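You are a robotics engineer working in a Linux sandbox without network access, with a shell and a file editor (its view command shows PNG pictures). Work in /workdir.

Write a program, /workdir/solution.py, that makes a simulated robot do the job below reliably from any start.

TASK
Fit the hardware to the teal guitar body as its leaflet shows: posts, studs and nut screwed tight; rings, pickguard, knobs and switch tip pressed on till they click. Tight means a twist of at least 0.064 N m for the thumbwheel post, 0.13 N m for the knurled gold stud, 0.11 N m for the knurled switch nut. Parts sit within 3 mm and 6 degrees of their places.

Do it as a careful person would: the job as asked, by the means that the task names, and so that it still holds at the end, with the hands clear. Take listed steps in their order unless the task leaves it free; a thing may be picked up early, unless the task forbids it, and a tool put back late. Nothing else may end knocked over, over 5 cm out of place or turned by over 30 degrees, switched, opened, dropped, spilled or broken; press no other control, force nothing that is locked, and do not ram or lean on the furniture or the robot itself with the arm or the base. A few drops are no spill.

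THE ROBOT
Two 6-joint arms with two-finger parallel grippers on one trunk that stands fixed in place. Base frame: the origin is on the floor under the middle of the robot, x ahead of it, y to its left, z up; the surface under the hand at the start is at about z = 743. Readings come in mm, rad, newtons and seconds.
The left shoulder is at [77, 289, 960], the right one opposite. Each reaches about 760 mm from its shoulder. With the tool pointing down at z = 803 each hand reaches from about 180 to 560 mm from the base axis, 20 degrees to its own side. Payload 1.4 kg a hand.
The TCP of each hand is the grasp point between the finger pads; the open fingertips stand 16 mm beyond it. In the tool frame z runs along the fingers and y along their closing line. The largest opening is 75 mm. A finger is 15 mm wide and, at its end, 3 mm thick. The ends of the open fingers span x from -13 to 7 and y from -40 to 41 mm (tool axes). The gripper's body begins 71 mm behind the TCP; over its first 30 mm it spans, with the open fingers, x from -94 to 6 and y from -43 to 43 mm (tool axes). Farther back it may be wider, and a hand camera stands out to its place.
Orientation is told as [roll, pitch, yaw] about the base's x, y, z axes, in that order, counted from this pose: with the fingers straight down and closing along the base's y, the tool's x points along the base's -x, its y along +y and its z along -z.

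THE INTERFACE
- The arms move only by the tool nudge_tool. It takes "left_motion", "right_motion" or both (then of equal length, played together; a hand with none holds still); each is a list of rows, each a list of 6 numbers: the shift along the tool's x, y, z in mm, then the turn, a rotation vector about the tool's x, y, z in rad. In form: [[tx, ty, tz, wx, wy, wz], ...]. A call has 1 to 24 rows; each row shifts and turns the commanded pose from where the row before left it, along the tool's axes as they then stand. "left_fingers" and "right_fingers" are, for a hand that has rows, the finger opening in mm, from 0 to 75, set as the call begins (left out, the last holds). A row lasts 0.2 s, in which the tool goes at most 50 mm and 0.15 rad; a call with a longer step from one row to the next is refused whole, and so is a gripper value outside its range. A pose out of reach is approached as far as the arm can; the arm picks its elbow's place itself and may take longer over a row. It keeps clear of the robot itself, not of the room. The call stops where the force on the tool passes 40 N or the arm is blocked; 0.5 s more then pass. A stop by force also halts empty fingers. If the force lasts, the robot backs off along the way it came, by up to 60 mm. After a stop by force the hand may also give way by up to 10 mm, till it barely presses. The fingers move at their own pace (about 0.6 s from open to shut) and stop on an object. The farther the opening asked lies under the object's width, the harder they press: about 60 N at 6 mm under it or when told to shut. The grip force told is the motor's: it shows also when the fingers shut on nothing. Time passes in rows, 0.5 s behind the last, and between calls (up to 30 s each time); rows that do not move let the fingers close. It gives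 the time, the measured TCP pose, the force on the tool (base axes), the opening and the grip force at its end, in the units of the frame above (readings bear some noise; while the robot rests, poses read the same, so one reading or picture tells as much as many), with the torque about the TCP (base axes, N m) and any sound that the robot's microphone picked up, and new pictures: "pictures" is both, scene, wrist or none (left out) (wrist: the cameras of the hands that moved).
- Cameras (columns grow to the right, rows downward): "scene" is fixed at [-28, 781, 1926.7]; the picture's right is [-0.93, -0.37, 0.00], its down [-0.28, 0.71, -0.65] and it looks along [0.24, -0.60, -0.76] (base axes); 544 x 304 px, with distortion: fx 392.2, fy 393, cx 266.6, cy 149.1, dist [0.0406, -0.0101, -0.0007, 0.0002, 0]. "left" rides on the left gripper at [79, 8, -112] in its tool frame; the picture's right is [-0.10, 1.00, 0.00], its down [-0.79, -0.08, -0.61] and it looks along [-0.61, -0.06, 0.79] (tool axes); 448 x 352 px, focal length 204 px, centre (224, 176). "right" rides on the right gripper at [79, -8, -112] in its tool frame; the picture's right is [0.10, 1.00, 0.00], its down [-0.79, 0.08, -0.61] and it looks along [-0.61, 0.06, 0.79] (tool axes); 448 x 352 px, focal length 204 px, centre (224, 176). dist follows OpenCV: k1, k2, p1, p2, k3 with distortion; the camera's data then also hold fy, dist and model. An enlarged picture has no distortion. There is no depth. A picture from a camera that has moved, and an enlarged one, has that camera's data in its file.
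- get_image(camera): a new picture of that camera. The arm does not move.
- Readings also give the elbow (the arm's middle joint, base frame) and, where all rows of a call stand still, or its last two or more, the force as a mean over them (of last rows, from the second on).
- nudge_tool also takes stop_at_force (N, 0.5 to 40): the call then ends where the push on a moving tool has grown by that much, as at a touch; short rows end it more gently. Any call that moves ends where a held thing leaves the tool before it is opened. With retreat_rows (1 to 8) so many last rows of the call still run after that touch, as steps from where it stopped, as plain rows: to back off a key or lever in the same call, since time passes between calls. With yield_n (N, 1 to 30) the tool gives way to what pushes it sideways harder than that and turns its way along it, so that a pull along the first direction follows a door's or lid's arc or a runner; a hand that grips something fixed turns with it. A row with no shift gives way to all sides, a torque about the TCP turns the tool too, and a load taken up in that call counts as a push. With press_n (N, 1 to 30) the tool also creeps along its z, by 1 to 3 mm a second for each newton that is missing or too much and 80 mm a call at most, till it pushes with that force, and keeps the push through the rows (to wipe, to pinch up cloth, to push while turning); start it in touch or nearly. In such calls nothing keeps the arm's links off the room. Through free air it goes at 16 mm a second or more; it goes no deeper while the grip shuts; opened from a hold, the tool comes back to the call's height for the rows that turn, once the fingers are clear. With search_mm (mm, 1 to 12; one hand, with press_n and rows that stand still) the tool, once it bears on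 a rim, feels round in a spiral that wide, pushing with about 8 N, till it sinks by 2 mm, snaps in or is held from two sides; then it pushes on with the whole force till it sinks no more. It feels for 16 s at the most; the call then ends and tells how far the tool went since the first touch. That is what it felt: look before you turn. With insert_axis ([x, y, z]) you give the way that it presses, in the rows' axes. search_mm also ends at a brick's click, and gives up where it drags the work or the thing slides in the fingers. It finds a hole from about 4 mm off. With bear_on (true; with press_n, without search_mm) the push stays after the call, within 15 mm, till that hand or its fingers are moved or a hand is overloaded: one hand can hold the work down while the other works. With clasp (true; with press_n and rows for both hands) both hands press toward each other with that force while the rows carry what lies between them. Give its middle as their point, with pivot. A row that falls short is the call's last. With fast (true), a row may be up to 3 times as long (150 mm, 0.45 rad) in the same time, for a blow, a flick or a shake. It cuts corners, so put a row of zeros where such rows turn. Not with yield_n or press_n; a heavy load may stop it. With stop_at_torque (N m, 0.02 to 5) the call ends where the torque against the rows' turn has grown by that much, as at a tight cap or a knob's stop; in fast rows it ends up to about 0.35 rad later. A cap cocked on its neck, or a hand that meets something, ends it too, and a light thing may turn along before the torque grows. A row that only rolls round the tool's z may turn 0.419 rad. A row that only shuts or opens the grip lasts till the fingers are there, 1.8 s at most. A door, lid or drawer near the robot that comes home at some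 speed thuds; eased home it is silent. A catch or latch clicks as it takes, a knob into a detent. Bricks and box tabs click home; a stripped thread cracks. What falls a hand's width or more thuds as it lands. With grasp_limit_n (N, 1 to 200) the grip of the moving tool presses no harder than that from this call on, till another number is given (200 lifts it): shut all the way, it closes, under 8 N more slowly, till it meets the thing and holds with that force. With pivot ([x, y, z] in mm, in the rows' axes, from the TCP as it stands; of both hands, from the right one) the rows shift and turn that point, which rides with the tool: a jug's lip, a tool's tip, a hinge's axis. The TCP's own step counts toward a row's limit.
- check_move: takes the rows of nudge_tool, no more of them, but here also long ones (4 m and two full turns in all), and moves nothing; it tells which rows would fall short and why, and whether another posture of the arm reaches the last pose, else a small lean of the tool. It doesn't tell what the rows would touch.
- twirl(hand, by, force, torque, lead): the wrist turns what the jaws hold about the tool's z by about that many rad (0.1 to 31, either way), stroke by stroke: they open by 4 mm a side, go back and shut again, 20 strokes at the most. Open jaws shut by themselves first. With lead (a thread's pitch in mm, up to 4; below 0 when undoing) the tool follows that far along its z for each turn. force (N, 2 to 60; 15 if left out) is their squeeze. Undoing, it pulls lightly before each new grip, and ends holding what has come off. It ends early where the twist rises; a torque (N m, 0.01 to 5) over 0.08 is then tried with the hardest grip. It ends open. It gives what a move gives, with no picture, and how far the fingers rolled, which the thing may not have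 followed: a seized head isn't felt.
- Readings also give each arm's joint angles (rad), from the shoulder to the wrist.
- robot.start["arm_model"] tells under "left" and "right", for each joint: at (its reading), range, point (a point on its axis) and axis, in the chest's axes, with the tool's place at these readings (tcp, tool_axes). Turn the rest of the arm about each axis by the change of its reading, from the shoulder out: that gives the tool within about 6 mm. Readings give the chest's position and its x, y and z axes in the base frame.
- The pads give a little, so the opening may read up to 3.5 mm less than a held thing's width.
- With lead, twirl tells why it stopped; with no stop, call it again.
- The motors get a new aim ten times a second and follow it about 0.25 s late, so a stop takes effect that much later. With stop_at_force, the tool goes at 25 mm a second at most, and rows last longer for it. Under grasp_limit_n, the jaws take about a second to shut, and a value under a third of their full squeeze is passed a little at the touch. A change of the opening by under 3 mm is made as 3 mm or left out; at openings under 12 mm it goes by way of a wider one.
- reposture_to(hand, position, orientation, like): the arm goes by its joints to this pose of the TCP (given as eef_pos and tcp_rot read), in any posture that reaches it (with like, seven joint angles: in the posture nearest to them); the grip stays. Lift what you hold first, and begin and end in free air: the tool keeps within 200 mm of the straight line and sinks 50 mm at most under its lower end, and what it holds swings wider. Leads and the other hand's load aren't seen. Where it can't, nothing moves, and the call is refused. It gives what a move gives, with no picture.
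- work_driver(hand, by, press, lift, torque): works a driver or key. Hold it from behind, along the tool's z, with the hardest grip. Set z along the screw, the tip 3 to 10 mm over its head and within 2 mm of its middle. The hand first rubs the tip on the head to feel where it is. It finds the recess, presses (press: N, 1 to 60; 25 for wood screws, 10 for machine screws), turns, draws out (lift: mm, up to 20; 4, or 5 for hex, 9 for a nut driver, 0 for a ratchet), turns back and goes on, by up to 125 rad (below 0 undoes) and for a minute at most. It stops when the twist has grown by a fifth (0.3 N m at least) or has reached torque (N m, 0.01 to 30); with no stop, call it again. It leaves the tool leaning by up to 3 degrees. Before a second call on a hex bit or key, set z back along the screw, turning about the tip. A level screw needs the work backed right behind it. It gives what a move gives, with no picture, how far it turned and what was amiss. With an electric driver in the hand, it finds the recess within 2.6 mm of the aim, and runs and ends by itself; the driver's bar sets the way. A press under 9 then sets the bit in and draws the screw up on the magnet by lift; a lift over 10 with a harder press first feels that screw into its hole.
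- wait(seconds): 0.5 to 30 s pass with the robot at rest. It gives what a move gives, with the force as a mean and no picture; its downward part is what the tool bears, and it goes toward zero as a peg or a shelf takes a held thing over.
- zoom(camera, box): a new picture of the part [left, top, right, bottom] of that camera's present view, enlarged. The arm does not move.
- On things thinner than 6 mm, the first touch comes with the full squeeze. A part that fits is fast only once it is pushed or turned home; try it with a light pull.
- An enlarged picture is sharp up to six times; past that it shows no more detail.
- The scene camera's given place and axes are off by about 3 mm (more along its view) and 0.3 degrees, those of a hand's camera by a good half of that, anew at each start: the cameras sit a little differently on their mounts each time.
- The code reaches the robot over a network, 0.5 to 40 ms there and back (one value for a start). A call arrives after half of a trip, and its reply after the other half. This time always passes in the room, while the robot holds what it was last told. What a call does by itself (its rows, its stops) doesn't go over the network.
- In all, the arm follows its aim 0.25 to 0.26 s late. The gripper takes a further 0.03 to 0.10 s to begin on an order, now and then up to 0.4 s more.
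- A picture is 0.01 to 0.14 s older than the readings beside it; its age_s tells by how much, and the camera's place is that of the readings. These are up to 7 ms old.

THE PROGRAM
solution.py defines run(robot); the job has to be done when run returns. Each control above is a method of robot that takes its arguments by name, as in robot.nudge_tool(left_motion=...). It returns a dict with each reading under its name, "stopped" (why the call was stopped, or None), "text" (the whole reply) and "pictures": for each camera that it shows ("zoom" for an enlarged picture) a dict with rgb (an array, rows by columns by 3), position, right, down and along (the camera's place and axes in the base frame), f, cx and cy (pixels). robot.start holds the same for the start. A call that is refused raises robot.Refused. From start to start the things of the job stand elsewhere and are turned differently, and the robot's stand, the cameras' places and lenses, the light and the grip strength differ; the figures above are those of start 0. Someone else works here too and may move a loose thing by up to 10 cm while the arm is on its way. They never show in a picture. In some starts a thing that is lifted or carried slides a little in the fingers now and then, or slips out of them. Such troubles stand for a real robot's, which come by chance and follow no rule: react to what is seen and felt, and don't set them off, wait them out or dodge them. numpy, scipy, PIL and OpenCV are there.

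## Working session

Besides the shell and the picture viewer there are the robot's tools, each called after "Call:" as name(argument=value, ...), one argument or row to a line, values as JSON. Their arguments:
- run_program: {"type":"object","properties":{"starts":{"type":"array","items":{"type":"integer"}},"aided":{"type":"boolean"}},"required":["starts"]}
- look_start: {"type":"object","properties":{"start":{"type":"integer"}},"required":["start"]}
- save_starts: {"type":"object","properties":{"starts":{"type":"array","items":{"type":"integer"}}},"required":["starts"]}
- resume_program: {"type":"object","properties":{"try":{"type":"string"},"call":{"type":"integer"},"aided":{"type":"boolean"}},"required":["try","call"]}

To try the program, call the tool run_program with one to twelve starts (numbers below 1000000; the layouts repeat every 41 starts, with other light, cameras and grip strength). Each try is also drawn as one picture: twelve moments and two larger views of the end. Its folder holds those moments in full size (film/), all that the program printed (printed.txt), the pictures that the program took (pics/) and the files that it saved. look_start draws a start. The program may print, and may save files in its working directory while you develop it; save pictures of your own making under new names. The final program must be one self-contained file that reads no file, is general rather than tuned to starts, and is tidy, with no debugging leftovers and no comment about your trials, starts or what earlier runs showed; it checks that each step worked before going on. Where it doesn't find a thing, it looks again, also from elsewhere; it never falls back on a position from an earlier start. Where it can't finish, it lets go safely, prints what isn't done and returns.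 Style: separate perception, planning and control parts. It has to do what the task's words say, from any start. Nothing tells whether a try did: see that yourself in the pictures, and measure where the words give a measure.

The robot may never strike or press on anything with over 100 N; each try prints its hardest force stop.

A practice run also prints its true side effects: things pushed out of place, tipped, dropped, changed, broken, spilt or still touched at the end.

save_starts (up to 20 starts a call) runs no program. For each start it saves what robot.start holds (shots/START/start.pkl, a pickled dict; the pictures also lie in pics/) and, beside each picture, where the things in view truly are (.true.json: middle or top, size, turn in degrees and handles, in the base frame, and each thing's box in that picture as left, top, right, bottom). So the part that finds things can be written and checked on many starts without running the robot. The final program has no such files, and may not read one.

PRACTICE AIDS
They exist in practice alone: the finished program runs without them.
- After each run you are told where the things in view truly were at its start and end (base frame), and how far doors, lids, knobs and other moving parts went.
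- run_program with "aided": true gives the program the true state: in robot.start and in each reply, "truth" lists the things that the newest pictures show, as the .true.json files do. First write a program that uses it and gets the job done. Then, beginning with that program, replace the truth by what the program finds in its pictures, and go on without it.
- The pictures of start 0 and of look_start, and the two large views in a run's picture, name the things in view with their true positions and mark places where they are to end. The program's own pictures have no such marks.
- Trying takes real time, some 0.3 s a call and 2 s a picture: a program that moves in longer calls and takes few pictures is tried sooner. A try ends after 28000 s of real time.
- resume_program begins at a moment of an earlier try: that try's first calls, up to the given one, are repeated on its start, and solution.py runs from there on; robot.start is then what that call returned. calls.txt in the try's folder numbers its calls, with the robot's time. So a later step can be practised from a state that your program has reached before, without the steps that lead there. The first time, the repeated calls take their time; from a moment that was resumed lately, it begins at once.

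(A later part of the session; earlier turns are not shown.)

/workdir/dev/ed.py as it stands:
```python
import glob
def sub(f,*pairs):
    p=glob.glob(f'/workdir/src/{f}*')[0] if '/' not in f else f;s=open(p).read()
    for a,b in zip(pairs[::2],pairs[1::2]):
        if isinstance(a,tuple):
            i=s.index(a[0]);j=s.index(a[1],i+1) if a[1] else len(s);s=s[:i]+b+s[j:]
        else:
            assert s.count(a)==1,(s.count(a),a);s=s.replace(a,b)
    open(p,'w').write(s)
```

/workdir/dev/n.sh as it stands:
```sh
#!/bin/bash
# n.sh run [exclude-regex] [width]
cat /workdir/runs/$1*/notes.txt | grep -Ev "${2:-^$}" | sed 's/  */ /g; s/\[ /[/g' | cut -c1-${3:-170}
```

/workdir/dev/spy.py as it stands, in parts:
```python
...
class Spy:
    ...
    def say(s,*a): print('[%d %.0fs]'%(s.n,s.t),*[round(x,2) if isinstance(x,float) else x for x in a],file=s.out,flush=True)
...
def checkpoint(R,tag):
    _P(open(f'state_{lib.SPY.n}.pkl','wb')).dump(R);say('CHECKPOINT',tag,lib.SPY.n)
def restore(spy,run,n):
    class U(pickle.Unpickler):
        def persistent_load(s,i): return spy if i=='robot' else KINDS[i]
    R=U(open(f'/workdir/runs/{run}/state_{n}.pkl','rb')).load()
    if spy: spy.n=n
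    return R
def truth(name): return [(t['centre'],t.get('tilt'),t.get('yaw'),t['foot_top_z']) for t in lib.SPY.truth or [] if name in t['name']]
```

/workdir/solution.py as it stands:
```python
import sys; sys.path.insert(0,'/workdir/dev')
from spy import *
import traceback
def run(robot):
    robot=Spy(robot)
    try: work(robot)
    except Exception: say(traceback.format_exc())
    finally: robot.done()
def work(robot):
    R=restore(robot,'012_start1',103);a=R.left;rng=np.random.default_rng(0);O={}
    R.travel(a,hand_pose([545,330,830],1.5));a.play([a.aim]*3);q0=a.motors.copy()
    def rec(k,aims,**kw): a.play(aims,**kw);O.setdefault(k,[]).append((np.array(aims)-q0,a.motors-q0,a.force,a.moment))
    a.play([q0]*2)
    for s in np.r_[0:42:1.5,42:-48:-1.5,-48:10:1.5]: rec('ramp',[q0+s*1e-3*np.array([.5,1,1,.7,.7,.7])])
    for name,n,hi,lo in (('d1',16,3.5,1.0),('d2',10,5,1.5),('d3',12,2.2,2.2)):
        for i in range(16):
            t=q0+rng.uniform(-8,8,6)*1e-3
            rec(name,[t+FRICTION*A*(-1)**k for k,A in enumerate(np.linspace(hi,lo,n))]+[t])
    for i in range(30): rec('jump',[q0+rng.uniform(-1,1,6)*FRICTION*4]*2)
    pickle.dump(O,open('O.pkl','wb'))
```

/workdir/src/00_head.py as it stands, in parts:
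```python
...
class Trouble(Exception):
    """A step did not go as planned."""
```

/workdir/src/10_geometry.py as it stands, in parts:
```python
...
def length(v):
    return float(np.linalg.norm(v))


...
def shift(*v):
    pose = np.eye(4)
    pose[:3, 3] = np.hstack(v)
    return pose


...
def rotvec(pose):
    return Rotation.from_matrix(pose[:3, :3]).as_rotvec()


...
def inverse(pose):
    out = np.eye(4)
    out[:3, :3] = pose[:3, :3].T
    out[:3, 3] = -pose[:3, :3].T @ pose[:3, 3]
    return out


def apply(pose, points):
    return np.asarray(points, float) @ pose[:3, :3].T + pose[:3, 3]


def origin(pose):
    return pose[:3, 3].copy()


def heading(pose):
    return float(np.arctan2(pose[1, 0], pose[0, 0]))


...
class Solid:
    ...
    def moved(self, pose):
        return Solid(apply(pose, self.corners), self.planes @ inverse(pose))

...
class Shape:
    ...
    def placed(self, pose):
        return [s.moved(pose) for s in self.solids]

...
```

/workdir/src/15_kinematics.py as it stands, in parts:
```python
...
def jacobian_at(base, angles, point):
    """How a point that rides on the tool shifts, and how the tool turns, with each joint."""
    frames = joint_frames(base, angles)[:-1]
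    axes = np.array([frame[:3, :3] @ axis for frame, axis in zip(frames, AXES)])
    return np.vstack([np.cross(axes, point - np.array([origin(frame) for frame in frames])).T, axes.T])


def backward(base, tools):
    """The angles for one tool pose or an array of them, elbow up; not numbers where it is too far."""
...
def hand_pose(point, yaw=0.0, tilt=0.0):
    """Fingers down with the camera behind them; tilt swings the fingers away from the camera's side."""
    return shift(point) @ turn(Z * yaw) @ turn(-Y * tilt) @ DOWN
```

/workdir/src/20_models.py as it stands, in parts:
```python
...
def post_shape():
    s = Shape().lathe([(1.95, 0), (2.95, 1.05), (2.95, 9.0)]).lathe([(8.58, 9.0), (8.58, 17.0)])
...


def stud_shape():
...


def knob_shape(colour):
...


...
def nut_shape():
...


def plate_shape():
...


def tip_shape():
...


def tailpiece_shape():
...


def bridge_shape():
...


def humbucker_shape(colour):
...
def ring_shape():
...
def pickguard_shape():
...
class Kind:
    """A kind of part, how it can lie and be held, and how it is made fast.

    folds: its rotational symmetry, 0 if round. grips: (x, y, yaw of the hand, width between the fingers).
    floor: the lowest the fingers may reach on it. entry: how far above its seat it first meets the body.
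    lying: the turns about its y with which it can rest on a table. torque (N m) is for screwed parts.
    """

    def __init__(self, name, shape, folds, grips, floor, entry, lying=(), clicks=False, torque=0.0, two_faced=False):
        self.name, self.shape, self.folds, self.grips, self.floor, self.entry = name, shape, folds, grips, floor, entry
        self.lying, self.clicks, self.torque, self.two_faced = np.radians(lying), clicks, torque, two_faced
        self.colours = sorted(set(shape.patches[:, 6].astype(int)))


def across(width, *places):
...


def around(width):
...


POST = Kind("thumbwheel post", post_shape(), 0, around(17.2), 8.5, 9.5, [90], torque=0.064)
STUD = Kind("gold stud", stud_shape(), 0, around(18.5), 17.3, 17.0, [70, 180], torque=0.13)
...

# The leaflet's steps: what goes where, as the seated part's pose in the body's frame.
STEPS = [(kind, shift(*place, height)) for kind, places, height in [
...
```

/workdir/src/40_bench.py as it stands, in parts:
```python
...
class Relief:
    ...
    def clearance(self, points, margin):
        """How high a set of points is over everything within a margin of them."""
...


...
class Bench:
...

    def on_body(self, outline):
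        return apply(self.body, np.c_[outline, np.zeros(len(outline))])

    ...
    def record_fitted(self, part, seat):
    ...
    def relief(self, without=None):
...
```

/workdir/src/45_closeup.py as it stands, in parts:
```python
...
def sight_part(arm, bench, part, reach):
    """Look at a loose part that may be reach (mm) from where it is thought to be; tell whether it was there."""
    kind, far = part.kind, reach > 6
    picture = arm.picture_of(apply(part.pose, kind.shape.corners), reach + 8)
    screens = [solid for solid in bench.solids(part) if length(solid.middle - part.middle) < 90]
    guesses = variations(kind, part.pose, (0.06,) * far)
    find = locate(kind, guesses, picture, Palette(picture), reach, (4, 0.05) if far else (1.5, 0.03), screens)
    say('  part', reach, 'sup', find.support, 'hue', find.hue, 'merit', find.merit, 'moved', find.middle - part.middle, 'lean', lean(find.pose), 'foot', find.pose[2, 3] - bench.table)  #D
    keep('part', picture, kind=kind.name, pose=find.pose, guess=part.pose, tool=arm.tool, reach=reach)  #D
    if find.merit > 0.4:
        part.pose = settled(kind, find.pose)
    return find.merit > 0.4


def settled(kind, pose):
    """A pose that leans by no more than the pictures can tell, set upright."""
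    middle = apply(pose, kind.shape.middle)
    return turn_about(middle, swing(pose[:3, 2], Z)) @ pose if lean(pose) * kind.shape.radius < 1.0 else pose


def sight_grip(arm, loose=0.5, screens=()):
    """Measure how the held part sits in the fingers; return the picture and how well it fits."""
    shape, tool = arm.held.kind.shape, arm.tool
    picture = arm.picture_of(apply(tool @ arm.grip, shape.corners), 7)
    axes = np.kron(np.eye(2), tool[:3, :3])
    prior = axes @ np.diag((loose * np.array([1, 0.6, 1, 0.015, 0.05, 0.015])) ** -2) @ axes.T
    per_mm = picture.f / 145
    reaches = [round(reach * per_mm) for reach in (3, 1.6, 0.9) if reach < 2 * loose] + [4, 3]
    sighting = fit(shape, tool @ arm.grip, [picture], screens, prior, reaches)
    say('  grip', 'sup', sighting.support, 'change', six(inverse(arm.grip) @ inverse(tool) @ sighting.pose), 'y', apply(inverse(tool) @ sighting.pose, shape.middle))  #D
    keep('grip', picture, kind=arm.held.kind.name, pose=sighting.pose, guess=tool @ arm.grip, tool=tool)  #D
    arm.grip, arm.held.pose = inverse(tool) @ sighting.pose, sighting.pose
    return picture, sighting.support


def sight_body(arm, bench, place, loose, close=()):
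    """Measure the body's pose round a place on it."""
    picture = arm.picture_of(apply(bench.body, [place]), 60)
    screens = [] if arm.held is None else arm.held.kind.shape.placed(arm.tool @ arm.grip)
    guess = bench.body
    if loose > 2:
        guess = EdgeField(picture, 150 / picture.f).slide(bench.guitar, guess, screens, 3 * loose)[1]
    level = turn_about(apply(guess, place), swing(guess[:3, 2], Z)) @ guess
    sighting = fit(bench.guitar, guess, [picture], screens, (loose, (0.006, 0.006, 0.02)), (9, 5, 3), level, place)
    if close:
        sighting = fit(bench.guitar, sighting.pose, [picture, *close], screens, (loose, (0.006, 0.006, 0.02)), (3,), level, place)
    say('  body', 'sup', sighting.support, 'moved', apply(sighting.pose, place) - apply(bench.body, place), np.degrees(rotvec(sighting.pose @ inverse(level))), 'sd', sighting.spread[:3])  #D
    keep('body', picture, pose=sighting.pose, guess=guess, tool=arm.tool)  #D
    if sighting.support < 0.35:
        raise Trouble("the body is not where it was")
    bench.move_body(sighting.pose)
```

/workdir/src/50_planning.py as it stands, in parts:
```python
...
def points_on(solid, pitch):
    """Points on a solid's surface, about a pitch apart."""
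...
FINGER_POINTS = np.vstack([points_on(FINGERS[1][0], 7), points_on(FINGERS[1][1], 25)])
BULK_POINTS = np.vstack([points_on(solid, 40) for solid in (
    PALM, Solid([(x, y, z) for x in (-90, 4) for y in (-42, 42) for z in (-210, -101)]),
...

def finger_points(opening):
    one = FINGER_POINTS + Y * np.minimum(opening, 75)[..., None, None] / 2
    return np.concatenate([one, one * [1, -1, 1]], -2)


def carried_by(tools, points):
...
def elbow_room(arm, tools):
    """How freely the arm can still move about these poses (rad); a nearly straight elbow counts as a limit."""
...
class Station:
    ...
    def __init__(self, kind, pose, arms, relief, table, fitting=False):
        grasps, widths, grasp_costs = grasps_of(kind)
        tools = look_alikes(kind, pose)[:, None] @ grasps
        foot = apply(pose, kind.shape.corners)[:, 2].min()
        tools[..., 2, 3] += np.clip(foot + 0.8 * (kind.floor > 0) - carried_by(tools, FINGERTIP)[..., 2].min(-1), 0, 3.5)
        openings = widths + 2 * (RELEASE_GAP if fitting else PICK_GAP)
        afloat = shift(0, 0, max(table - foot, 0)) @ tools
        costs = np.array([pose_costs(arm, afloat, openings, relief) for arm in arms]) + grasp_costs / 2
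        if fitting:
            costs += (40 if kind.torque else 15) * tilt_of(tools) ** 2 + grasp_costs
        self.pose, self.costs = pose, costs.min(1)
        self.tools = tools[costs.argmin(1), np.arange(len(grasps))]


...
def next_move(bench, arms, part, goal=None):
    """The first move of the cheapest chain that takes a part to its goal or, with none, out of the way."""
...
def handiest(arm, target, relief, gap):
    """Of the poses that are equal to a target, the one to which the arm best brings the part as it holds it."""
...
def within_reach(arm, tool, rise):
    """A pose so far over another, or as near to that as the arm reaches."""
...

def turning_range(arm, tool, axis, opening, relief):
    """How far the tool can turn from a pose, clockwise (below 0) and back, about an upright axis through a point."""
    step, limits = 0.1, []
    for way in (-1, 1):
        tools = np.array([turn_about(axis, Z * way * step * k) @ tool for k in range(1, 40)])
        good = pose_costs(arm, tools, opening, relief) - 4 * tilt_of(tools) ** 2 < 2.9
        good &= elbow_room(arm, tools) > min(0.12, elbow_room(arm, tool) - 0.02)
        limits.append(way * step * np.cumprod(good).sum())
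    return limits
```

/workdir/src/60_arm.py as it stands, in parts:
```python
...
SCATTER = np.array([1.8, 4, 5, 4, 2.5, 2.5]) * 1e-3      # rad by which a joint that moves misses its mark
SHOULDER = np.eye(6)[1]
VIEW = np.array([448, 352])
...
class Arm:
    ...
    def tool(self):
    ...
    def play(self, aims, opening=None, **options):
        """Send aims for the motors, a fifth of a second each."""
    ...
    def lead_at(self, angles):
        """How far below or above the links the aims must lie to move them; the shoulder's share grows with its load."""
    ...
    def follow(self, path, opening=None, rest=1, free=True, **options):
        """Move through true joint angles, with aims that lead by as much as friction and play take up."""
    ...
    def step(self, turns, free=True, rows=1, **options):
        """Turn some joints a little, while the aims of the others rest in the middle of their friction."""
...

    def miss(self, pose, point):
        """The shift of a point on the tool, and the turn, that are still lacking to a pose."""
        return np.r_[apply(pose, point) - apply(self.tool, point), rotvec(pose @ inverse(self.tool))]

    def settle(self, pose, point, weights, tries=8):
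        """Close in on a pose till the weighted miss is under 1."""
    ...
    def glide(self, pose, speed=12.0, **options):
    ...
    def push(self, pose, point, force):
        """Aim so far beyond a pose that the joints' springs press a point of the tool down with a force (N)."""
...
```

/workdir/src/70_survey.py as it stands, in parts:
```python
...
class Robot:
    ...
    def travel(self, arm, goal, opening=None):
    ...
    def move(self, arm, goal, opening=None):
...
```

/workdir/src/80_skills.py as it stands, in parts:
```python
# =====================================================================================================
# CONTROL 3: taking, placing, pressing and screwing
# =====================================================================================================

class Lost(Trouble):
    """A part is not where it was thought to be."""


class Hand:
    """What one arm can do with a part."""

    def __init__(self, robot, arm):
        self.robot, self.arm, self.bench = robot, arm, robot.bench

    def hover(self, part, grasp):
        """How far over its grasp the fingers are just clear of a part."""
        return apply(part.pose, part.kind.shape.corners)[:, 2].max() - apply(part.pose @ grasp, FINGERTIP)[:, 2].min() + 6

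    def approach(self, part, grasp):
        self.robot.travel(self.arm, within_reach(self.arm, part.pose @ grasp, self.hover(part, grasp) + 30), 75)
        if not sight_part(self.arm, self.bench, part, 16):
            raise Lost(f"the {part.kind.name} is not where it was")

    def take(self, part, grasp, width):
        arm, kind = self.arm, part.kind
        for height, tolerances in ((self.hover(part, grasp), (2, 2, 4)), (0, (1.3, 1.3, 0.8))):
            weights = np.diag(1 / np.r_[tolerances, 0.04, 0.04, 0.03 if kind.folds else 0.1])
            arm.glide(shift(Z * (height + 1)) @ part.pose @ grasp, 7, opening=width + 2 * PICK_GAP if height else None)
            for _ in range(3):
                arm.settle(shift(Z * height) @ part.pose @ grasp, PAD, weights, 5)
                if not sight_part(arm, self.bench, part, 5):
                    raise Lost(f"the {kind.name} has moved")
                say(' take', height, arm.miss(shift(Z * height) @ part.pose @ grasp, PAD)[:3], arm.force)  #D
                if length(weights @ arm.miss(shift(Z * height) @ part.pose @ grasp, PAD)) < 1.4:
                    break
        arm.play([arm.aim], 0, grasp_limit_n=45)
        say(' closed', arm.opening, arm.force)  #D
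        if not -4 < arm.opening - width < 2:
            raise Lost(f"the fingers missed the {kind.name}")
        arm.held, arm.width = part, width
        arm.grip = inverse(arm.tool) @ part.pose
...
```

```bash
cd /workdir/dev; cat > e2.py <<'EOF'
from ed import sub
sub('00','''    """A step did not go as planned."""
''','''    """A step did not go as planned."""


class Lost(Trouble):
    """A part is not where it was thought to be."""
''')
sub('40','''    def on_body(''','''    def around(self, part, place, radius=70):
        """The solids near a place, other than a part's own."""
        solids = self.solids(part) + BODY.placed(self.body) + [BODY_SLAB.moved(self.body)]
        return [solid for solid in solids if length(solid.middle - place) < radius + solid.radius]

    def on_body(''')
sub('45','''it is thought to be; tell whether it was there."""''','''it is thought to be; return the picture."""''',
'''    screens = [solid for solid in bench.solids(part) if length(solid.middle - part.middle) < 90]
''','''    screens = bench.around(part, part.middle)
''',
('    if find.merit > 0.4:','def settled'),'''    if find.merit < 0.4:
        raise Lost(f"the {kind.name} is not where it was")
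    part.pose = settled(kind, find.pose)
    return picture


''',
'return the picture and how well it fits','return the picture',
'    return picture, sighting.support','    return picture',
'def sight_body(arm, bench, place, loose, close=()):','def sight_body(arm, bench, place, loose, close=(), screens=()):',
'''    screens = [] if arm.held is None else arm.held.kind.shape.placed(arm.tool @ arm.grip)
''','')
sub('50','(40 if kind.torque else 15)','(4 if kind.torque else 15)',
('def turning_range',None),'''def finger_room(tools, width, solids):
    """How far each finger can open from a part (mm) before it comes near one of the solids; below 0 if it has no place."""
    gaps = np.arange(0, 8.5, 0.5)
    points = carried_by(tools[..., None, :, :], finger_points(width + 2 * gaps, TIP_POINTS))
    free = np.ones(points.shape[:-2], bool)
    for solid in solids:
        free &= solid.gap(points.reshape(-1, 3)).reshape(points.shape[:-1]).min(-1) > 0.5
    return (np.cumprod(free, -1).sum(-1) - 1) * 0.5


def upright_grasp(kind, yaw):
    return hand_pose(Z * kind.floor, yaw) @ shift(-PAD[0], 0, -FINGERTIP[0, 2])


def turning_range(arm, bench, part):
    """The yaws of the hand, clockwise, through which it can turn a part that stands in its thread, and the room there."""
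    place, width = shift(origin(part.pose)), part.kind.grips[0][3]
    yaws = np.arctan2(*(part.middle - arm.base)[1::-1]) + np.arange(2.2, -2.2, -0.045)
    tools = np.array([place @ upright_grasp(part.kind, yaw) for yaw in yaws])
    room = finger_room(tools, width, bench.around(part, part.middle, 20))
    good = (room >= 3) & (elbow_room(arm, tools) > 0.12) & (bench.relief(part).clearance(carried_by(tools, BULK_POINTS), 12) > 7)
    runs = [run[good[run]] for run in np.split(np.arange(len(yaws)), np.flatnonzero(~good))]
    run = max(runs, key=len)
    if len(run) < 6:
        raise Trouble(f"the {arm.side} hand has no room to turn the {part.kind.name}")
    return yaws[run[0]], yaws[run[-1]], room[run].min()
''',
'''BULK_POINTS = ''','''TIP_POINTS = np.array([point for point in points_on(FINGERS[1][0], 1.6) if point[2] > 2])
BULK_POINTS = ''',
'''def finger_points(opening):
    one = FINGER_POINTS +''','''def finger_points(opening, points=FINGER_POINTS):
    one = points +''')
open('/workdir/src/80_skills.py','w').write('''# =====================================================================================================
# CONTROL 3: taking, placing, pressing and screwing
# =====================================================================================================

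GRIP_FORCE = 45.0     # N
WRIST_DRAG = 0.16     # N m that the wrist's friction may add to the torque that it tells


class Hand:
    """What one arm can do with one part."""

    def __init__(self, robot, arm, part):
        self.robot, self.arm, self.bench, self.part, self.kind = robot, arm, robot.bench, part, part.kind

    # ---- taking and letting go

    def hover(self, grasp):
        """How far over its grasp the fingers are just clear of the part."""
        pose = self.part.pose
        return apply(pose, self.kind.shape.corners)[:, 2].max() - apply(pose @ grasp, FINGERTIP)[:, 2].min() + 6

    def approach(self, grasp):
        self.robot.travel(self.arm, within_reach(self.arm, self.part.pose @ grasp, self.hover(grasp) + 30), 75)
        sight_part(self.arm, self.bench, self.part, 16)

    def straddle(self, grasp, opening):
        """Lower the open fingers round the part."""
        arm, part = self.arm, self.part
        for height, tolerances in ((self.hover(grasp), (2, 2, 4)), (0, (1.3, 1.3, 0.8))):
            weights = np.diag(1 / np.r_[tolerances, 0.04, 0.04, 0.03 if self.kind.folds else 0.1])
            arm.glide(shift(Z * (height + 1)) @ part.pose @ grasp, 7, opening=opening if height else None)
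            for _ in range(3):
                arm.settle(shift(Z * height) @ part.pose @ grasp, PAD, weights, 5)
                sight_part(arm, self.bench, part, 5)
                say(' take', height, arm.miss(shift(Z * height) @ part.pose @ grasp, PAD)[:3], arm.force)  #D
                if length(weights @ arm.miss(shift(Z * height) @ part.pose @ grasp, PAD)) < 1.4:
                    break

    def shut(self, width):
        self.arm.play([self.arm.aim], 0, grasp_limit_n=GRIP_FORCE)
        say(' closed', self.arm.opening, self.arm.force)  #D
        if not -4 < self.arm.opening - width < 2:
            raise Lost(f"the fingers missed the {self.kind.name}")

    def take(self, grasp, width):
        arm = self.arm
        self.straddle(grasp, width + 2 * PICK_GAP)
        self.shut(width)
        arm.held, arm.width = self.part, width
        arm.grip = inverse(arm.tool) @ self.part.pose
        arm.grip = shift(-Y * apply(arm.grip @ grasp, PAD)[1]) @ arm.grip
        arm.glide(within_reach(arm, arm.tool, 16), 5)
        sight_grip(arm, 1.0)

    def let_go(self):
        arm = self.arm
        gap = finger_room(shift(Z) @ arm.tool, arm.width, self.bench.around(self.part, origin(arm.tool), 50))
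        self.part.pose = arm.tool @ arm.grip
        arm.relax()
        arm.play([arm.aim], arm.width + 2 * max(gap, RELEASE_GAP))
        arm.held = None
        arm.glide(within_reach(arm, arm.tool, 35), 7)

    def fall(self):
        """How the held part's foot shifts, per rad, when the shoulder alone lowers it."""
        arm = self.arm
        return jacobian_at(arm.base, arm.angles, origin(arm.tool @ arm.grip))[:3] @ SHOULDER

    def lower(self, depth):
        self.arm.step(SHOULDER * depth / -self.fall()[2], False, 4)

    def put_down(self, target):
        arm = self.arm
        target = handiest(arm, target, self.bench.relief(self.part), PICK_GAP)
        self.robot.travel(arm, shift(Z * 20) @ target @ inverse(arm.grip))
        sight_grip(arm, 1.0)
        arm.glide(shift(Z * 7) @ target @ inverse(arm.grip), 6)
        self.lower(17)
        say(' down', six(inverse(target) @ arm.tool @ arm.grip), (arm.aim - arm.links) * 1e3, arm.lead_at(arm.motors)[1] * 1e3)  #D
        self.let_go()
        sight_part(arm, self.bench, self.part, 10)

    # ---- fitting; a seat is the fitted part's pose in the body's frame

    def look(self, seat, loose=1.0):
        """The part's pose in its seat's frame."""
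        arm, bench, part = self.arm, self.bench, self.part
        if arm.held is None:
            picture = sight_part(arm, bench, part, 5 * loose)
        else:
            picture = sight_grip(arm, min(loose / 2, 1), bench.around(part, origin(arm.tool)))
        sight_body(arm, bench, origin(seat), loose, [picture], part.solids)
        say(' at', six(inverse(bench.body @ seat) @ part.pose), 'F', arm.force, 'open', arm.opening)  #D
        return inverse(bench.body @ seat) @ part.pose

    def over(self, seat, height):
        """The tool's pose with the held part so high over its seat."""
        return self.bench.body @ seat @ shift(Z * height) @ inverse(self.arm.grip)

    def bring(self, seat):
        """Carry the part over its seat; return the seat, turned as suits the hand."""
        body = self.bench.body
        seat = inverse(body) @ handiest(self.arm, body @ seat, self.bench.relief(self.part), RELEASE_GAP)
        self.robot.travel(self.arm, self.over(seat, self.kind.entries[0] + 12))
        self.look(seat, 4)
        return seat

    def aim(self, seat, level, height, tolerance):
        """Hold the part so high over a level that the shoulder alone would lower it onto its seat's axis there."""
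        arm, span = self.arm, self.kind.shape.radius
        drift = self.fall() / -self.fall()[2]
        weights = np.diag([1 / tolerance, 1 / tolerance, 1.4 / height, span, span, 0.8 * span / tolerance if self.kind.folds else 4])
        weights[:2, 2] = drift[:2] / tolerance
        for _ in range(5):
            pose = shift(-drift * height) @ self.over(seat, level)
            if length(weights @ arm.miss(pose, origin(arm.grip))) < 1.25:
                break
            arm.settle(pose, origin(arm.grip), weights)
            self.look(seat)

    def enter(self, seat, level):
        """Lower the held part past a level over its seat at which it meets the body."""
        for _ in range(6):
            self.arm.glide(self.over(seat, level + 4), 5)
            self.look(seat)
            self.aim(seat, level, 2.2, 0.35)
            self.lower(self.arm.tool[2, 3] - self.over(seat, level - 6)[2, 3])
            if self.look(seat)[2, 3] < level - 1.8:
                return
            say(' MISSED')  #D
        raise Trouble(f"the {self.kind.name} does not go in")

    def insert(self, seat):
        for level in self.kind.entries:
            self.enter(seat, level)
        self.arm.glide(self.over(seat, self.kind.rest), 4, free=False)

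    def press(self, seat, force):
        """Push the held part down and ease off again; tell how high over its seat it is then."""
        arm = self.arm
        height = (inverse(self.bench.body @ seat) @ arm.tool @ arm.grip)[2, 3]
        arm.push(self.over(seat, height), origin(arm.tool @ arm.grip), force)
        say(' pressed', force, arm.force, arm.sounds, six(inverse(self.bench.body @ seat) @ arm.tool @ arm.grip))  #D
        arm.relax(4)
        return self.look(seat)[2, 3]

    # ---- screwing

    def stroke(self, start, end, sink=0.0, **options):
        """Turn the hand about the part's axis, from one yaw to another."""
        yaws = np.linspace(start, end, int(abs(end - start) / 0.135) + 2)[1:]
        tools = np.array([shift(origin(self.part.pose) - Z * sink) @ upright_grasp(self.kind, yaw) for yaw in yaws])
        self.arm.follow(backward(self.arm.base, tools), **options)

    def holds_against(self, torque):
        """Twist the gripped part a little farther; tell whether it stands the torque."""
        arm = self.arm
        arm.relax()
        for _ in range(4):
            arm.step(-ROLL * 1e3 * torque / STIFFNESS, False, 2)
            say('  twist', (arm.aim - arm.motors)[5] * 1e3, arm.motors[5] * 1e3, arm.moment, arm.force)  #D
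            if arm.moment[2] > torque:
                return True
        return False

    def screw(self, seat):
        """Turn the part, which stands loose in its thread, stroke by stroke till it is tight."""
        arm, part, width = self.arm, self.part, self.kind.grips[0][3]
        torque = self.kind.torque + WRIST_DRAG
        first, last, gap = turning_range(arm, self.bench, part)
        grasp = inverse(part.pose) @ shift(origin(part.pose)) @ upright_grasp(self.kind, first)
        self.approach(grasp)
        self.straddle(grasp, width + 2 * gap)
        for count in range(int(60 / (first - last))):
            self.shut(width)
            try:
                self.stroke(first, last, 1.5, rest=0, free=False, stop_at_torque=torque)
            except Stopped:
                say('  stopped', count, heading(arm.tool @ DOWN), first, last)  #D
                if self.holds_against(torque):
                    arm.held, arm.width, arm.grip = part, width, inverse(arm.tool) @ part.pose
                    return
            say(' stroke', count, (count + 1) * (first - last), arm.moment, arm.force, arm.opening)  #D
            arm.play([arm.aim], width + 2 * gap)
            self.stroke(last, first)
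            if count % max(round(3 / (first - last)), 1) == 0:
                self.look(seat)
            arm.settle(shift(origin(part.pose)) @ upright_grasp(self.kind, first), PAD, np.diag([0.7, 0.7, 0.8, 20, 20, 10]), 4)
        raise Trouble(f"the {self.kind.name} does not get tight")
''')
sub('60','SHOULDER = np.eye(6)[1]','SHOULDER, ROLL = np.eye(6)[[1, 5]]',
'''    def miss(''','''    def relax(self, rows=1):
        """Bring all aims to where the joints neither push nor move."""
        self.play(np.linspace(self.aim, self.motors + self.lead_at(self.motors).mean(0), rows + 1)[1:])

    def miss(''')
sub('20',('    floor: the lowest','        self.colours'),'''    floor: the lowest the fingers may reach on it. entries: the heights over its seat at which it has to find its way
    into or over something. rest: the height at which it stays till it is pressed or screwed.
    lying: the turns about its y with which it can rest on a table. torque (N m) is for screwed parts.
    """

    def __init__(self, name, shape, folds, grips, floor, entries, rest=0.0, lying=(), clicks=False, torque=0.0, two_faced=False):
        self.name, self.shape, self.folds, self.grips, self.floor = name, shape, folds, grips, floor
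        self.entries, self.rest, self.clicks, self.torque = entries, rest, clicks, torque
        self.lying, self.two_faced = np.radians(lying), two_faced
''',
('POST = Kind',"# The leaflet's"),'''POST = Kind("thumbwheel post", post_shape(), 0, around(17.2), 10.0, [9.0], 3.0, [90], torque=0.064)
STUD = Kind("gold stud", stud_shape(), 0, around(18.5), 18.0, [12.6], 3.0, [70, 180], torque=0.13)
NUT = Kind("switch nut", nut_shape(), 0, around(18.3), 1.0, [25.2, 6.5], 3.0, [90], torque=0.11, two_faced=True)
TAILPIECE = Kind("tailpiece", tailpiece_shape(), 2, across(17, 0, -14, 14), 3.0, [3.1], 0, [90, 180])
BRIDGE = Kind("bridge", bridge_shape(), 2, across(14, 0, -16, 16), 1.8, [13.0], 0, [90, 180])
HUMBUCKERS = [Kind(f"{name} humbucker", humbucker_shape(colour), 2, across(37, 0, -14, 14) + around(69), 14.5, [13.0], 0, [90, 180])
              for name, colour in (("black", BLACK), ("silver", STEEL), ("cream", CREAM))]
RING = Kind("pickup ring", ring_shape(), 2, across(46, 0, -12, 12, -30, 30) + [(0, 40 * s, 0, 10) for s in (-1, 1)]
            + [(21 * s, y, np.pi / 2, 4) for s in (-1, 1) for y in (-18, 0)], 1.8, [9.6], clicks=True)
PICKGUARD = Kind("pickguard", pickguard_shape(), 1, [(x, 0.6 + 0.052 * x, 0.052 + yaw, 38.1 - 0.104 * x)
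                                                     for x in (0, -20) for yaw in (0, np.pi)], 0.0, [6.0], clicks=True)
TONE_KNOB, VOLUME_KNOB = (Kind(f"{name} knob", knob_shape(colour), 0, around(25), 3.0, [11.0], 0, [90, 180], clicks=True)
                          for name, colour in (("black", BLACK), ("amber", AMBER)))
PLATE = Kind("switch plate", plate_shape(), 0, around(34), 0.0, [28.2, 9.5], two_faced=True)
TIP = Kind("switch tip", tip_shape(), 0, around(10.1), 4.0, [12.0], 0, [90], clicks=True)

''')
EOF
python3 e2.py; cd ..; cat dev/head.txt - > solution.py <<'EOF'
def work(robot):
    R=restore(robot,'016_start1',212);b=R.bench
    for a in R.arms: a.trim=np.zeros((2,6))
    for i,(kind,seat) in list(enumerate(STEPS))[1:7]:
        part=b.parts[i];say('=====',i,kind.name)
        for _ in range(4):
            m=next_move(b,R.arms,part,b.body@seat);h=Hand(R,m.arm,part);h.approach(m.grasp)
            m2=next_move(b,R.arms,part,b.body@seat)
            if m2.arm is not m.arm or length(rotvec(inverse(m.grasp)@m2.grasp))>.3: h=Hand(R,m2.arm,part);h.approach(m2.grasp)
            m=m2;h.take(m.grasp,m.width)
            if m.last: break
            h.put_down(m.target)
        seat=h.bring(seat);checkpoint(R,'over '+kind.name)
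        h.insert(seat);h.look(seat)
        for F in (4,10,16,22,28) if kind.clicks else (4,): h.press(seat,F)
        h.let_go();h.look(seat,2);say(truth(kind.name.split()[-1]))
        if kind.torque:
            checkpoint(R,'in '+kind.name);h.screw(seat);checkpoint(R,'tight '+kind.name);h.let_go();h.look(seat,2);say(truth(kind.name.split()[-1]))
        b.record_fitted(part,inverse(b.body)@part.pose);checkpoint(R,'done '+kind.name)
EOF
python3 -c "import solution"
```

```text
(no output)
```

Call:
resume_program(
  try="016_start1",
  call=212,
  aided=true,
)

```text
start 1: the program ran to its end; ended at 259 s after 17 calls; force stops 0; side effects: eg post is still touched; picture: runs/018_start1/film.png
truly, at the start (base frame, mm): cream humbucker middle [285.0, -396.0, 751.0], turned -24.0 degrees; silver humbucker middle [222.0, -523.0, 751.0], turned -93.0 degrees; saddle bridge middle [438.0, 449.0, 746.0], turned -37.0 degrees; gold tailpiece middle [509.0, 235.0, 747.0], turned -4.0 degrees; round switch plate middle [331.0, -552.0, 741.0], turned 112.0 degrees; thumbwheel post middle [645.0, 172.0, 755.0], turned 111.0 degrees; thumbwheel post middle [574.0, 321.0, 755.0], turned -165.0 degrees; knurled gold stud middle [556.0, 190.0, 753.0], turned 143.0 degrees; knurled gold stud middle [200.0, 314.0, 753.0], turned -143.0 degrees; pickup ring middle [383.0, -382.0, 744.0], turned -89.0 degrees; pickup ring middle [336.0, -484.0, 744.0], turned -80.0 degrees; pickup ring middle [619.0, -440.0, 744.0], turned -59.0 degrees; cream pickguard middle [483.0, -435.0, 755.0], turned -92.0 degrees; amber volume knob middle [493.0, 350.0, 748.0], turned -143.0 degrees; amber volume knob middle [229.0, 249.0, 748.0], turned 37.0 degrees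; black tone knob middle [237.0, 366.0, 748.0], turned 84.0 degrees
truly, at the end (base frame, mm): cream humbucker middle [285.0, -396.0, 751.0], turned -24.0 degrees; silver humbucker middle [222.0, -523.0, 751.0], turned -93.0 degrees; black humbucker middle [209.0, -427.0, 751.0], turned 23.0 degrees; saddle bridge middle [438.0, 449.0, 746.0], turned -37.0 degrees; gold tailpiece middle [509.0, 235.0, 747.0], turned -4.0 degrees; round switch plate middle [331.0, -552.0, 741.0], turned 112.0 degrees; thumbwheel post middle [645.0, 172.0, 755.0], turned 111.0 degrees; thumbwheel post middle [346.0, -19.0, 792.0], turned 106.0 degrees; knurled gold stud middle [556.0, 190.0, 753.0], turned 143.0 degrees; knurled gold stud middle [200.0, 314.0, 753.0], turned -143.0 degrees; pickup ring middle [383.0, -382.0, 744.0], turned -89.0 degrees; pickup ring middle [336.0, -484.0, 744.0], turned -80.0 degrees; pickup ring middle [619.0, -440.0, 744.0], turned -59.0 degrees; cream pickguard middle [483.0, -435.0, 755.0], turned -92.0 degrees; amber volume knob middle [493.0, 350.0, 748.0], turned -143.0 degrees; amber volume knob middle [229.0, 249.0, 748.0], turned 37.0 degrees
```

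```bash
cd /workdir; dev/n.sh 018 | tail -40; grep CHECK runs/016_start1/notes.txt; wc -l runs/016_start1/calls.txt; sed -n 205,216p runs/016_start1/calls.txt | cut -c1-150
```

```text
[212 0s] ===== 1 thumbwheel post
[212 0s] plan thumbwheel post n 1 total 0.0 pick 0.0 put 0.0 right tilt 0.0 0.0 from [402.97 -12.06 792.66] to 0 [329.09 -14.91 777.45] mins [0. 0.] [0. 0.]
[216 241s] part 16 sup 0.74 hue 1.0 merit 0.74 moved [0.11 2.07 -0.82] lean 0.01 foot 35.86
[216 241s] plan thumbwheel post n 1 total 0.0 pick 0.0 put 0.0 right tilt -0.0 0.0 from [403.08 -9.98 791.84] to 0 [329.09 -14.91 777.45] mins [0. 0.] [0. 0.]
[217 243s] settle 0 [-2.61 -1.27 -1.86 -0.29 0.13 0.05] 1.53
[218 244s] settle 1 [-1.82 -0.3 -1.39 -0.15 -0.01 -0.35] 0.99
[219 244s] part 5 sup 0.74 hue 1.0 merit 0.74 moved [0.44 -0.31 -0.05] lean 0.01 foot 35.8
[219 244s] take 26.0 [-1.38 -0.6 -1.44] [-2.3 -1.1 0.1]
[220 245s] settle 0 [-1.35 -1.6 -1.08 -0.12 -0.03 -0.1 ] 2.1
[221 246s] settle 1 [-0.03 0.18 0.46 0.15 -0.2 -0.72] 0.61
[222 246s] part 5 sup 0.77 hue 0.95 merit 0.77 moved [-0.5 -0.2 -0.03] lean 0.01 foot 35.78
[222 246s] take 0 [-0.53 -0.02 0.43] [-0.2 -0.8 0.1]
[223 247s] closed 15.3 [-0.42 -0.79 0.01]
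[225 249s] grip sup 0.85 change [0.1 0.12 -0.2 0.41 -0.31 0.16] y [0.14 0.01 10.95]
[228 258s] grip sup 0.77 change [0.18 -0.36 -1.52 -0.7 -1.46 0.12] y [-0.11 -0.07 12.48]
[229 258s] body sup 0.1 moved [1.14 -1.27 8.74] [-0.07 0.19 0.47] sd [0.35 0.08 0.47]
[229 258s] Traceback (most recent call last):
 File "solution.py", line 6, in run
 try: work(robot)
 ~~~~^^^^^^^
 File "solution.py", line 21, in work
 seat=h.bring(seat);checkpoint(R,'over '+kind.name)
 File "/workdir/src/80_skills.py", line 105, in bring
 self.look(seat, 4)
 ~~~~~~~~~^^^^^^^^^
 File "/workdir/src/80_skills.py", line 92, in look
 sight_body(arm, bench, origin(seat), loose, [picture], part.solids)
 ~~~~~~~~~~^^^^^^^^^^^^^^^^^^^^^^^^^^^^^^^^^^^^^^^^^^^^^^^^^^^^^^^^^
 File "/workdir/src/45_closeup.py", line 54, in sight_body
 raise Trouble("the body is not where it was")
lib.Trouble: the body is not where it was
[229 258s] real 20 cpu 1 {'reposture_to': (1, 0), 'nudge_tool': (10, 16), 'zoom': (6, 2)}
[212 231s] CHECKPOINT 1 212
216 runs/016_start1/calls.txt
205 224.9 s nudge_tool
206 225.7 s nudge_tool
207 227.8 s nudge_tool
208 227.8 s zoom
209 227.9 s zoom
210 229.1 s nudge_tool
211 231.0 s nudge_tool
212 231.1 s zoom
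213 232.9 s reposture_to
214 237.5 s nudge_tool
215 241.8 s nudge_tool
216 241.9 s zoom
```

```bash
cd /workdir; sed -i 's/part=b.parts\[i\]/part=next(p for p in b.parts if p.kind is kind and p.seat is None)/; s/b.record_fitted(part,inverse(b.body)@part.pose)/b.record_fitted(part,seat@shift(Z*(inverse(b.body@seat)@part.pose)[2,3]))/' solution.py
```

```text
(no output)
```

Call:
resume_program(
  try="016_start1",
  call=212,
  aided=true,
)

```text
start 1: the program ran to its end; ended at 411 s after 132 calls; force stops 0; side effects: none; picture: runs/019_start1/film.png
truly, at the start (base frame, mm): cream humbucker middle [285.0, -396.0, 751.0], turned -24.0 degrees; silver humbucker middle [222.0, -523.0, 751.0], turned -93.0 degrees; saddle bridge middle [438.0, 449.0, 746.0], turned -37.0 degrees; gold tailpiece middle [509.0, 235.0, 747.0], turned -4.0 degrees; round switch plate middle [331.0, -552.0, 741.0], turned 112.0 degrees; thumbwheel post middle [645.0, 172.0, 755.0], turned 111.0 degrees; thumbwheel post middle [574.0, 321.0, 755.0], turned -165.0 degrees; knurled gold stud middle [556.0, 190.0, 753.0], turned 143.0 degrees; knurled gold stud middle [200.0, 314.0, 753.0], turned -143.0 degrees; pickup ring middle [383.0, -382.0, 744.0], turned -89.0 degrees; pickup ring middle [336.0, -484.0, 744.0], turned -80.0 degrees; pickup ring middle [619.0, -440.0, 744.0], turned -59.0 degrees; cream pickguard middle [483.0, -435.0, 755.0], turned -92.0 degrees; amber volume knob middle [493.0, 350.0, 748.0], turned -143.0 degrees; amber volume knob middle [229.0, 249.0, 748.0], turned 37.0 degrees; black tone knob middle [237.0, 366.0, 748.0], turned 84.0 degrees
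truly, at the end (base frame, mm): cream humbucker middle [285.0, -396.0, 751.0], turned -24.0 degrees; silver humbucker middle [222.0, -523.0, 751.0], turned -93.0 degrees; black humbucker middle [209.0, -427.0, 751.0], turned 23.0 degrees; saddle bridge middle [438.0, 449.0, 746.0], turned -37.0 degrees; gold tailpiece middle [509.0, 235.0, 747.0], turned -4.0 degrees; round switch plate middle [331.0, -552.0, 741.0], turned 112.0 degrees; thumbwheel post middle [333.0, -24.0, 791.0], turned 35.0 degrees; thumbwheel post middle [407.0, -24.0, 791.0], turned -53.0 degrees; knurled gold stud middle [556.0, 190.0, 753.0], turned 143.0 degrees; pickup ring middle [383.0, -382.0, 744.0], turned -89.0 degrees; pickup ring middle [336.0, -484.0, 744.0], turned -80.0 degrees; pickup ring middle [619.0, -440.0, 744.0], turned -59.0 degrees; cream pickguard middle [483.0, -435.0, 755.0], turned -92.0 degrees; amber volume knob middle [493.0, 350.0, 748.0], turned -143.0 degrees; black tone knob middle [237.0, 366.0, 748.0], turned 84.0 degrees; knurled switch nut middle [452.0, 220.0, 743.0], turned 74.0 degrees
```

```bash
cd /workdir; dev/n.sh 019 ' (part|grip|body) ' 150 | head -120
```

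```text
[212 0s] ===== 1 thumbwheel post
[212 0s] plan thumbwheel post n 89 total 7.15 pick 3.18 put 3.96 left tilt -0.6 -0.61 from [633.46 198.38 754.26] to 0 [329.09 -14.91 777.45] mins [3.
[216 242s] plan thumbwheel post n 89 total 8.49 pick 3.57 put 4.92 left tilt 0.79 0.78 from [641.83 195.85 753.45] to 0 [329.09 -14.91 777.45] mins [3
[220 253s] settle 0 [0.67 0.54 2.47 0.01 0.01 0.32] 0.75
[221 253s] take 26.0 [-0.01 0.25 1.61] [2.2 0.2 0.7]
[222 254s] settle 0 [-0.63 -0.88 -3.1 -0.18 0.17 -0.21] 3.97
[223 255s] settle 1 [-1.68 -0.13 -3.36 0.1 0.44 -0.27] 4.4
[224 256s] settle 2 [-0.42 0.03 -1.4 0.28 0.09 -0.63] 1.79
[225 257s] settle 3 [-0.15 -1.55 -0.13 -0.41 -0.1 -0.99] 1.23
[226 258s] settle 4 [0.65 -0.82 0.49 -0.52 -0.13 -0.74] 1.05
[228 258s] take 0 [-1.22 -0.2 -0.85] [2.7 -1.4 -0.9]
[228 258s] settle 0 [-1.22 -0.2 -0.85 -0.3 0.13 -0.26] 1.43
[229 259s] settle 1 [-0.07 -0.58 -0.07 -0.55 -0.2 -0.34] 0.53
[230 259s] take 0 [0.27 -0.51 0.27] [1.8 -0.1 -0.3]
[231 260s] closed 15.3 [0.4 0.2 -0.24]
[237 272s] at [1.2 3.34 21.94 1.16 -0.86 0.47] F [-0.68 0.44 0.59] open 15.3
[237 272s] CHECKPOINT over thumbwheel post 237
[240 273s] at [-1.58 -0.78 13.23 -0.22 0.21 -0.27] F [-1.1 0.9 -0.5] open 15.3
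[240 273s] settle 0 [2.02 -1.86 -2.03 -0.14 -0.27 0.27] 10.51
[241 274s] settle 1 [-0.19 -0.49 0.22 1.33 1.57 3.12] 1.57
[242 275s] settle 2 [-0.14 0.26 -0.1 1.66 1.66 3.37] 0.99
[244 275s] at [1.39 0.67 11.24 1.02 -2.17 -3.41] F [-0.7 0.5 -0.1] open 15.3
[244 275s] settle 0 [-0.25 0.55 -0.03 1.75 1.6 3.4 ] 1.81
[245 276s] settle 1 [-0.12 0.12 0.1 1.46 1.38 3.02] 0.84
[247 276s] at [1.08 1.17 10.96 0.96 -1.84 -2.99] F [1.1 -1.1 -0.1] open 15.3
[247 276s] settle 0 [-0.65 0.11 0.25 1.47 1.45 2.98] 2.25
[248 277s] settle 1 [-0.57 -0.07 0.23 1.23 1.21 2.55] 1.93
[249 277s] settle 2 [-0.51 -0.2 0.26 1.07 1.06 2.27] 1.82
[250 278s] settle 3 [-0.42 -0.32 0.28 0.91 0.9 2. ] 1.69
[251 279s] settle 4 [-0.39 -0.34 0.28 0.9 0.89 1.98] 1.65
[252 280s] settle 5 [-0.23 -0.53 0.2 0.71 0.69 1.67] 1.66
[253 280s] settle 6 [-0.1 -0.24 0.03 0.79 0.64 1.66] 0.8
[255 280s] at [0.18 0.57 11.37 0.8 -0.91 -1.32] F [2.4 -0.1 -0.2] open 15.3
[255 280s] settle 0 [0.19 -0.57 -0.16 0.64 1.02 1.31] 1.92
[256 281s] settle 1 [0.05 -0. -0.34 0.94 1.19 1.61] 0.74
[258 281s] at [0.88 0.55 11.49 1.01 -1.23 -1.69] F [1.4 0.4 -1.2] open 15.3
[261 283s] at [0.44 -0.89 6.71 -0.13 -1.13 -1.81] F [-1.2 0.4 1. ] open 15.3
[264 284s] at [-0.01 -0.06 3.24 -0.23 0.01 -0.02] F [1.8 0.6 0.2] open 15.3
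[265 286s] pressed 4 [2.31 -0.95 6.63] [] [0.09 0.47 2.35 -0.07 0.02 0.1 ]
[268 288s] at [-0.12 0.22 3.32 -0.23 0.03 0.44] F [0.4 0.4 -0.3] open 15.4
[273 292s] at [-0.32 0.86 3.54 0.29 -0.21 0.49] F [-0.8 0. -1. ] open 33.5
[273 292s] [([333.0, -24.0, 794.0], 0, 34.0, [779.0, 809.0]), ([407.0, -24.0, 791.0], 0, -53.0, [776.0, 806.0])]
[273 292s] CHECKPOINT in thumbwheel post 273
[277 303s] settle 0 [0.85 1.21 -2.38 0.44 -0.4 -0.23] 0.98
[278 303s] take 26.0 [0.36 1.75 -2.87] [0.9 0.4 1.2]
[279 305s] settle 0 [-0.96 0.34 -2.87 0.09 0.33 0.18] 3.68
[280 305s] settle 1 [0.02 0.93 -1.72 0.25 -0.05 -0.12] 2.27
[281 306s] settle 2 [-0.68 0.03 -1.12 -0.05 0.16 -0.15] 1.49
[282 307s] settle 3 [0.06 0.3 -0.13 0.02 -0.1 -0.18] 0.29
[283 307s] take 0 [-0.02 -0.3 0.79] [0. 0.7 0.6]
[284 308s] closed 15.5 [-0.11 0.04 0.93]
[286 316s] stroke 0 4.0 [-0.17 -0.08 0.04] [-0.5 -0.4 1.3] 15.5
[291 324s] at [0.13 -0.1 2.65 -0.29 0.06 -0.1 ] F [-0.2 0.5 -0.2] open 33.6
[291 324s] settle 0 [-0.28 0.42 -0.54 0.44 -0.25 0.26] 0.59
[292 326s] closed 15.3 [0.59 -0.46 -0.21]
[294 333s] stroke 1 8.01 [-0.1 0.1 0.03] [-1.1 0.2 0.7] 15.3
[299 341s] at [0.12 -0.13 2.02 -0.25 0.13 -0.75] F [2.8 -1.3 -0.9] open 33.3
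[299 341s] settle 0 [0.94 2.47 -1. 0.42 -0.47 0.23] 2.03
[300 342s] settle 1 [-0.2 0.15 -0.31 -0.35 -0.01 0.05] 0.33
[301 344s] closed 15.5 [-0.31 0.47 0.08]
[303 351s] stroke 2 12.01 [0. 0.07 0.01] [1.3 -2.5 1.6] 15.5
[308 359s] at [0.18 -0.21 1.49 -0.37 0.04 -0.17] F [1.7 -2.1 -1.1] open 33.5
[308 359s] settle 0 [1.73 2. -0.91 0.43 -0.23 0.04] 1.99
[309 360s] settle 1 [0.02 -0.75 -0.11 -0.07 0.15 0.29] 0.54
[310 361s] closed 15.4 [0.39 0.1 0. ]
[312 369s] stroke 3 16.02 [0.07 0.05 0. ] [1. -2. -0.1] 15.3
[317 377s] at [0.02 -0.03 0.61 -0.21 0.27 -0.47] F [2.2 -1.2 0. ] open 33.3
[317 377s] settle 0 [-1.16 -0.42 -0.8 -0.19 0.27 0.12] 1.08
[318 378s] settle 1 [-1.07 -2.01 0.21 -0.07 -0.12 0.17] 1.6
[319 379s] settle 2 [-0.52 -1.96 0.15 -0.13 -0.43 -0.94] 1.44
[320 380s] settle 3 [-0.16 -1.59 -0.13 -0.07 -0.37 -0.2 ] 1.13
[322 382s] closed 15.3 [-0.07 1.05 0.55]
[324 388s] >> nudge_tool {'stopped': 'stopped in row 8 (left hand): the torque grew by the amount asked; the commanded pose is now the measured one', 
[324 388s] stopped 4 -1.79 1.11 -2.89
[326 389s] twist -19.89 -814.79 [0.01 0.01 0.15] [-1.5 2.1 -0.8]
[327 390s] twist -19.66 -819.03 [-0.06 -0.04 0.15] [-0.9 2.8 0.3]
[328 391s] twist -23.49 -819.44 [-0.08 -0.09 0.11] [-0.3 1.8 0.3]
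[329 392s] twist -24.44 -818.9 [-0.15 -0.08 0.2 ] [-2. 3.6 0.5]
[329 392s] stroke 4 20.02 [-0.15 -0.08 0.2 ] [-2. 3.6 0.5] 15.4
[334 402s] at [0.09 -0.14 0.21 -0.3 0.05 -1.13] F [2. -1. 0.5] open 33.5
[334 402s] settle 0 [2.85 3.61 -1.52 0.43 -0.19 0.38] 3.45
[335 403s] settle 1 [0.7 0.65 -0.9 0.2 -0.04 0.45] 0.99
[336 404s] closed 15.7 [-1.41 0.37 0.52]
[337 406s] >> nudge_tool {'stopped': 'stopped in row 3 (left hand): the torque grew by the amount asked; the commanded pose is now the measured one', 
[337 406s] stopped 5 0.83 1.11 -2.89
[339 408s] twist -23.54 1627.7 [0.01 -0.01 0.14] [0.1 -1.8 0.1]
[340 408s] twist -23.64 1627.44 [0.09 -0.08 0.2 ] [-0.8 0.7 0.9]
[341 409s] twist -24.67 1628.21 [0.03 -0.05 0.17] [-0.5 -0.6 -0.3]
[342 410s] twist -24.17 1627.7 [0.1 -0.07 0.19] [-0.8 -1. -0.2]
[342 410s] stroke 5 24.03 [0.1 -0.07 0.19] [-0.8 -1. -0.2] 15.5
[344 411s] REFUSED nudge_tool row 1 steps farther than a row can; nothing moved
[344 411s] Traceback (most recent call last):
 File "solution.py", line 6, in run
 try: work(robot)
 ~~~~^^^^^^^
 File "solution.py", line 26, in work
 checkpoint(R,'in '+kind.name);h.screw(seat);checkpoint(R,'tight '+kind.name);h.let_go();h.look(seat,2);say(truth(kind.name.split()[-1]))
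 ~~~~~~~^^^^^^
 File "/workdir/src/80_skills.py", line 185, in screw
 self.stroke(last, first)
 ~~~~~~~~~~~^^^^^^^^^^^^^
 File "/workdir/src/80_skills.py", line 153, in stroke
 self.arm.follow(backward(self.arm.base, tools), **options)
 ~~~~~~~~~~~~~~~^^^^^^^^^^^^^^^^^^^^^^^^^^^^^^^^^^^^^^^^^^^
 File "/workdir/src/60_arm.py", line 156, in follow
 self.play(aims + aims[-1:] * rest, opening, **options)
 ~~~~~~~~~^^^^^^^^^^^^^^^^^^^^^^^^^^^^^^^^^^^^^^^^^^^^^
 File "/workdir/src/60_arm.py", line 132, in play
 reply = self.absorb(self.robot.nudge_tool(**{f"{self.side}_motion": self.rows(part).tolist()}, **options))
 ~~~~~~~~~~~~~~~~~~~~~^^^^^^^^^^^^^^^^^^^^^^^^^^^^^^^^^^^^^^^^^^^^^^^^^^^^^^^^^^^^^^^^
 File "/workdir/dev/spy.py", line 12, in call
 try: r=getattr(s._r,name)(**kw)
 ~~~~~~~~~~~~~~~~~~^^^^^^
 ~~~~~~~~~~~~^^
Refused: row 1 steps farther than a row can; nothing moved
```

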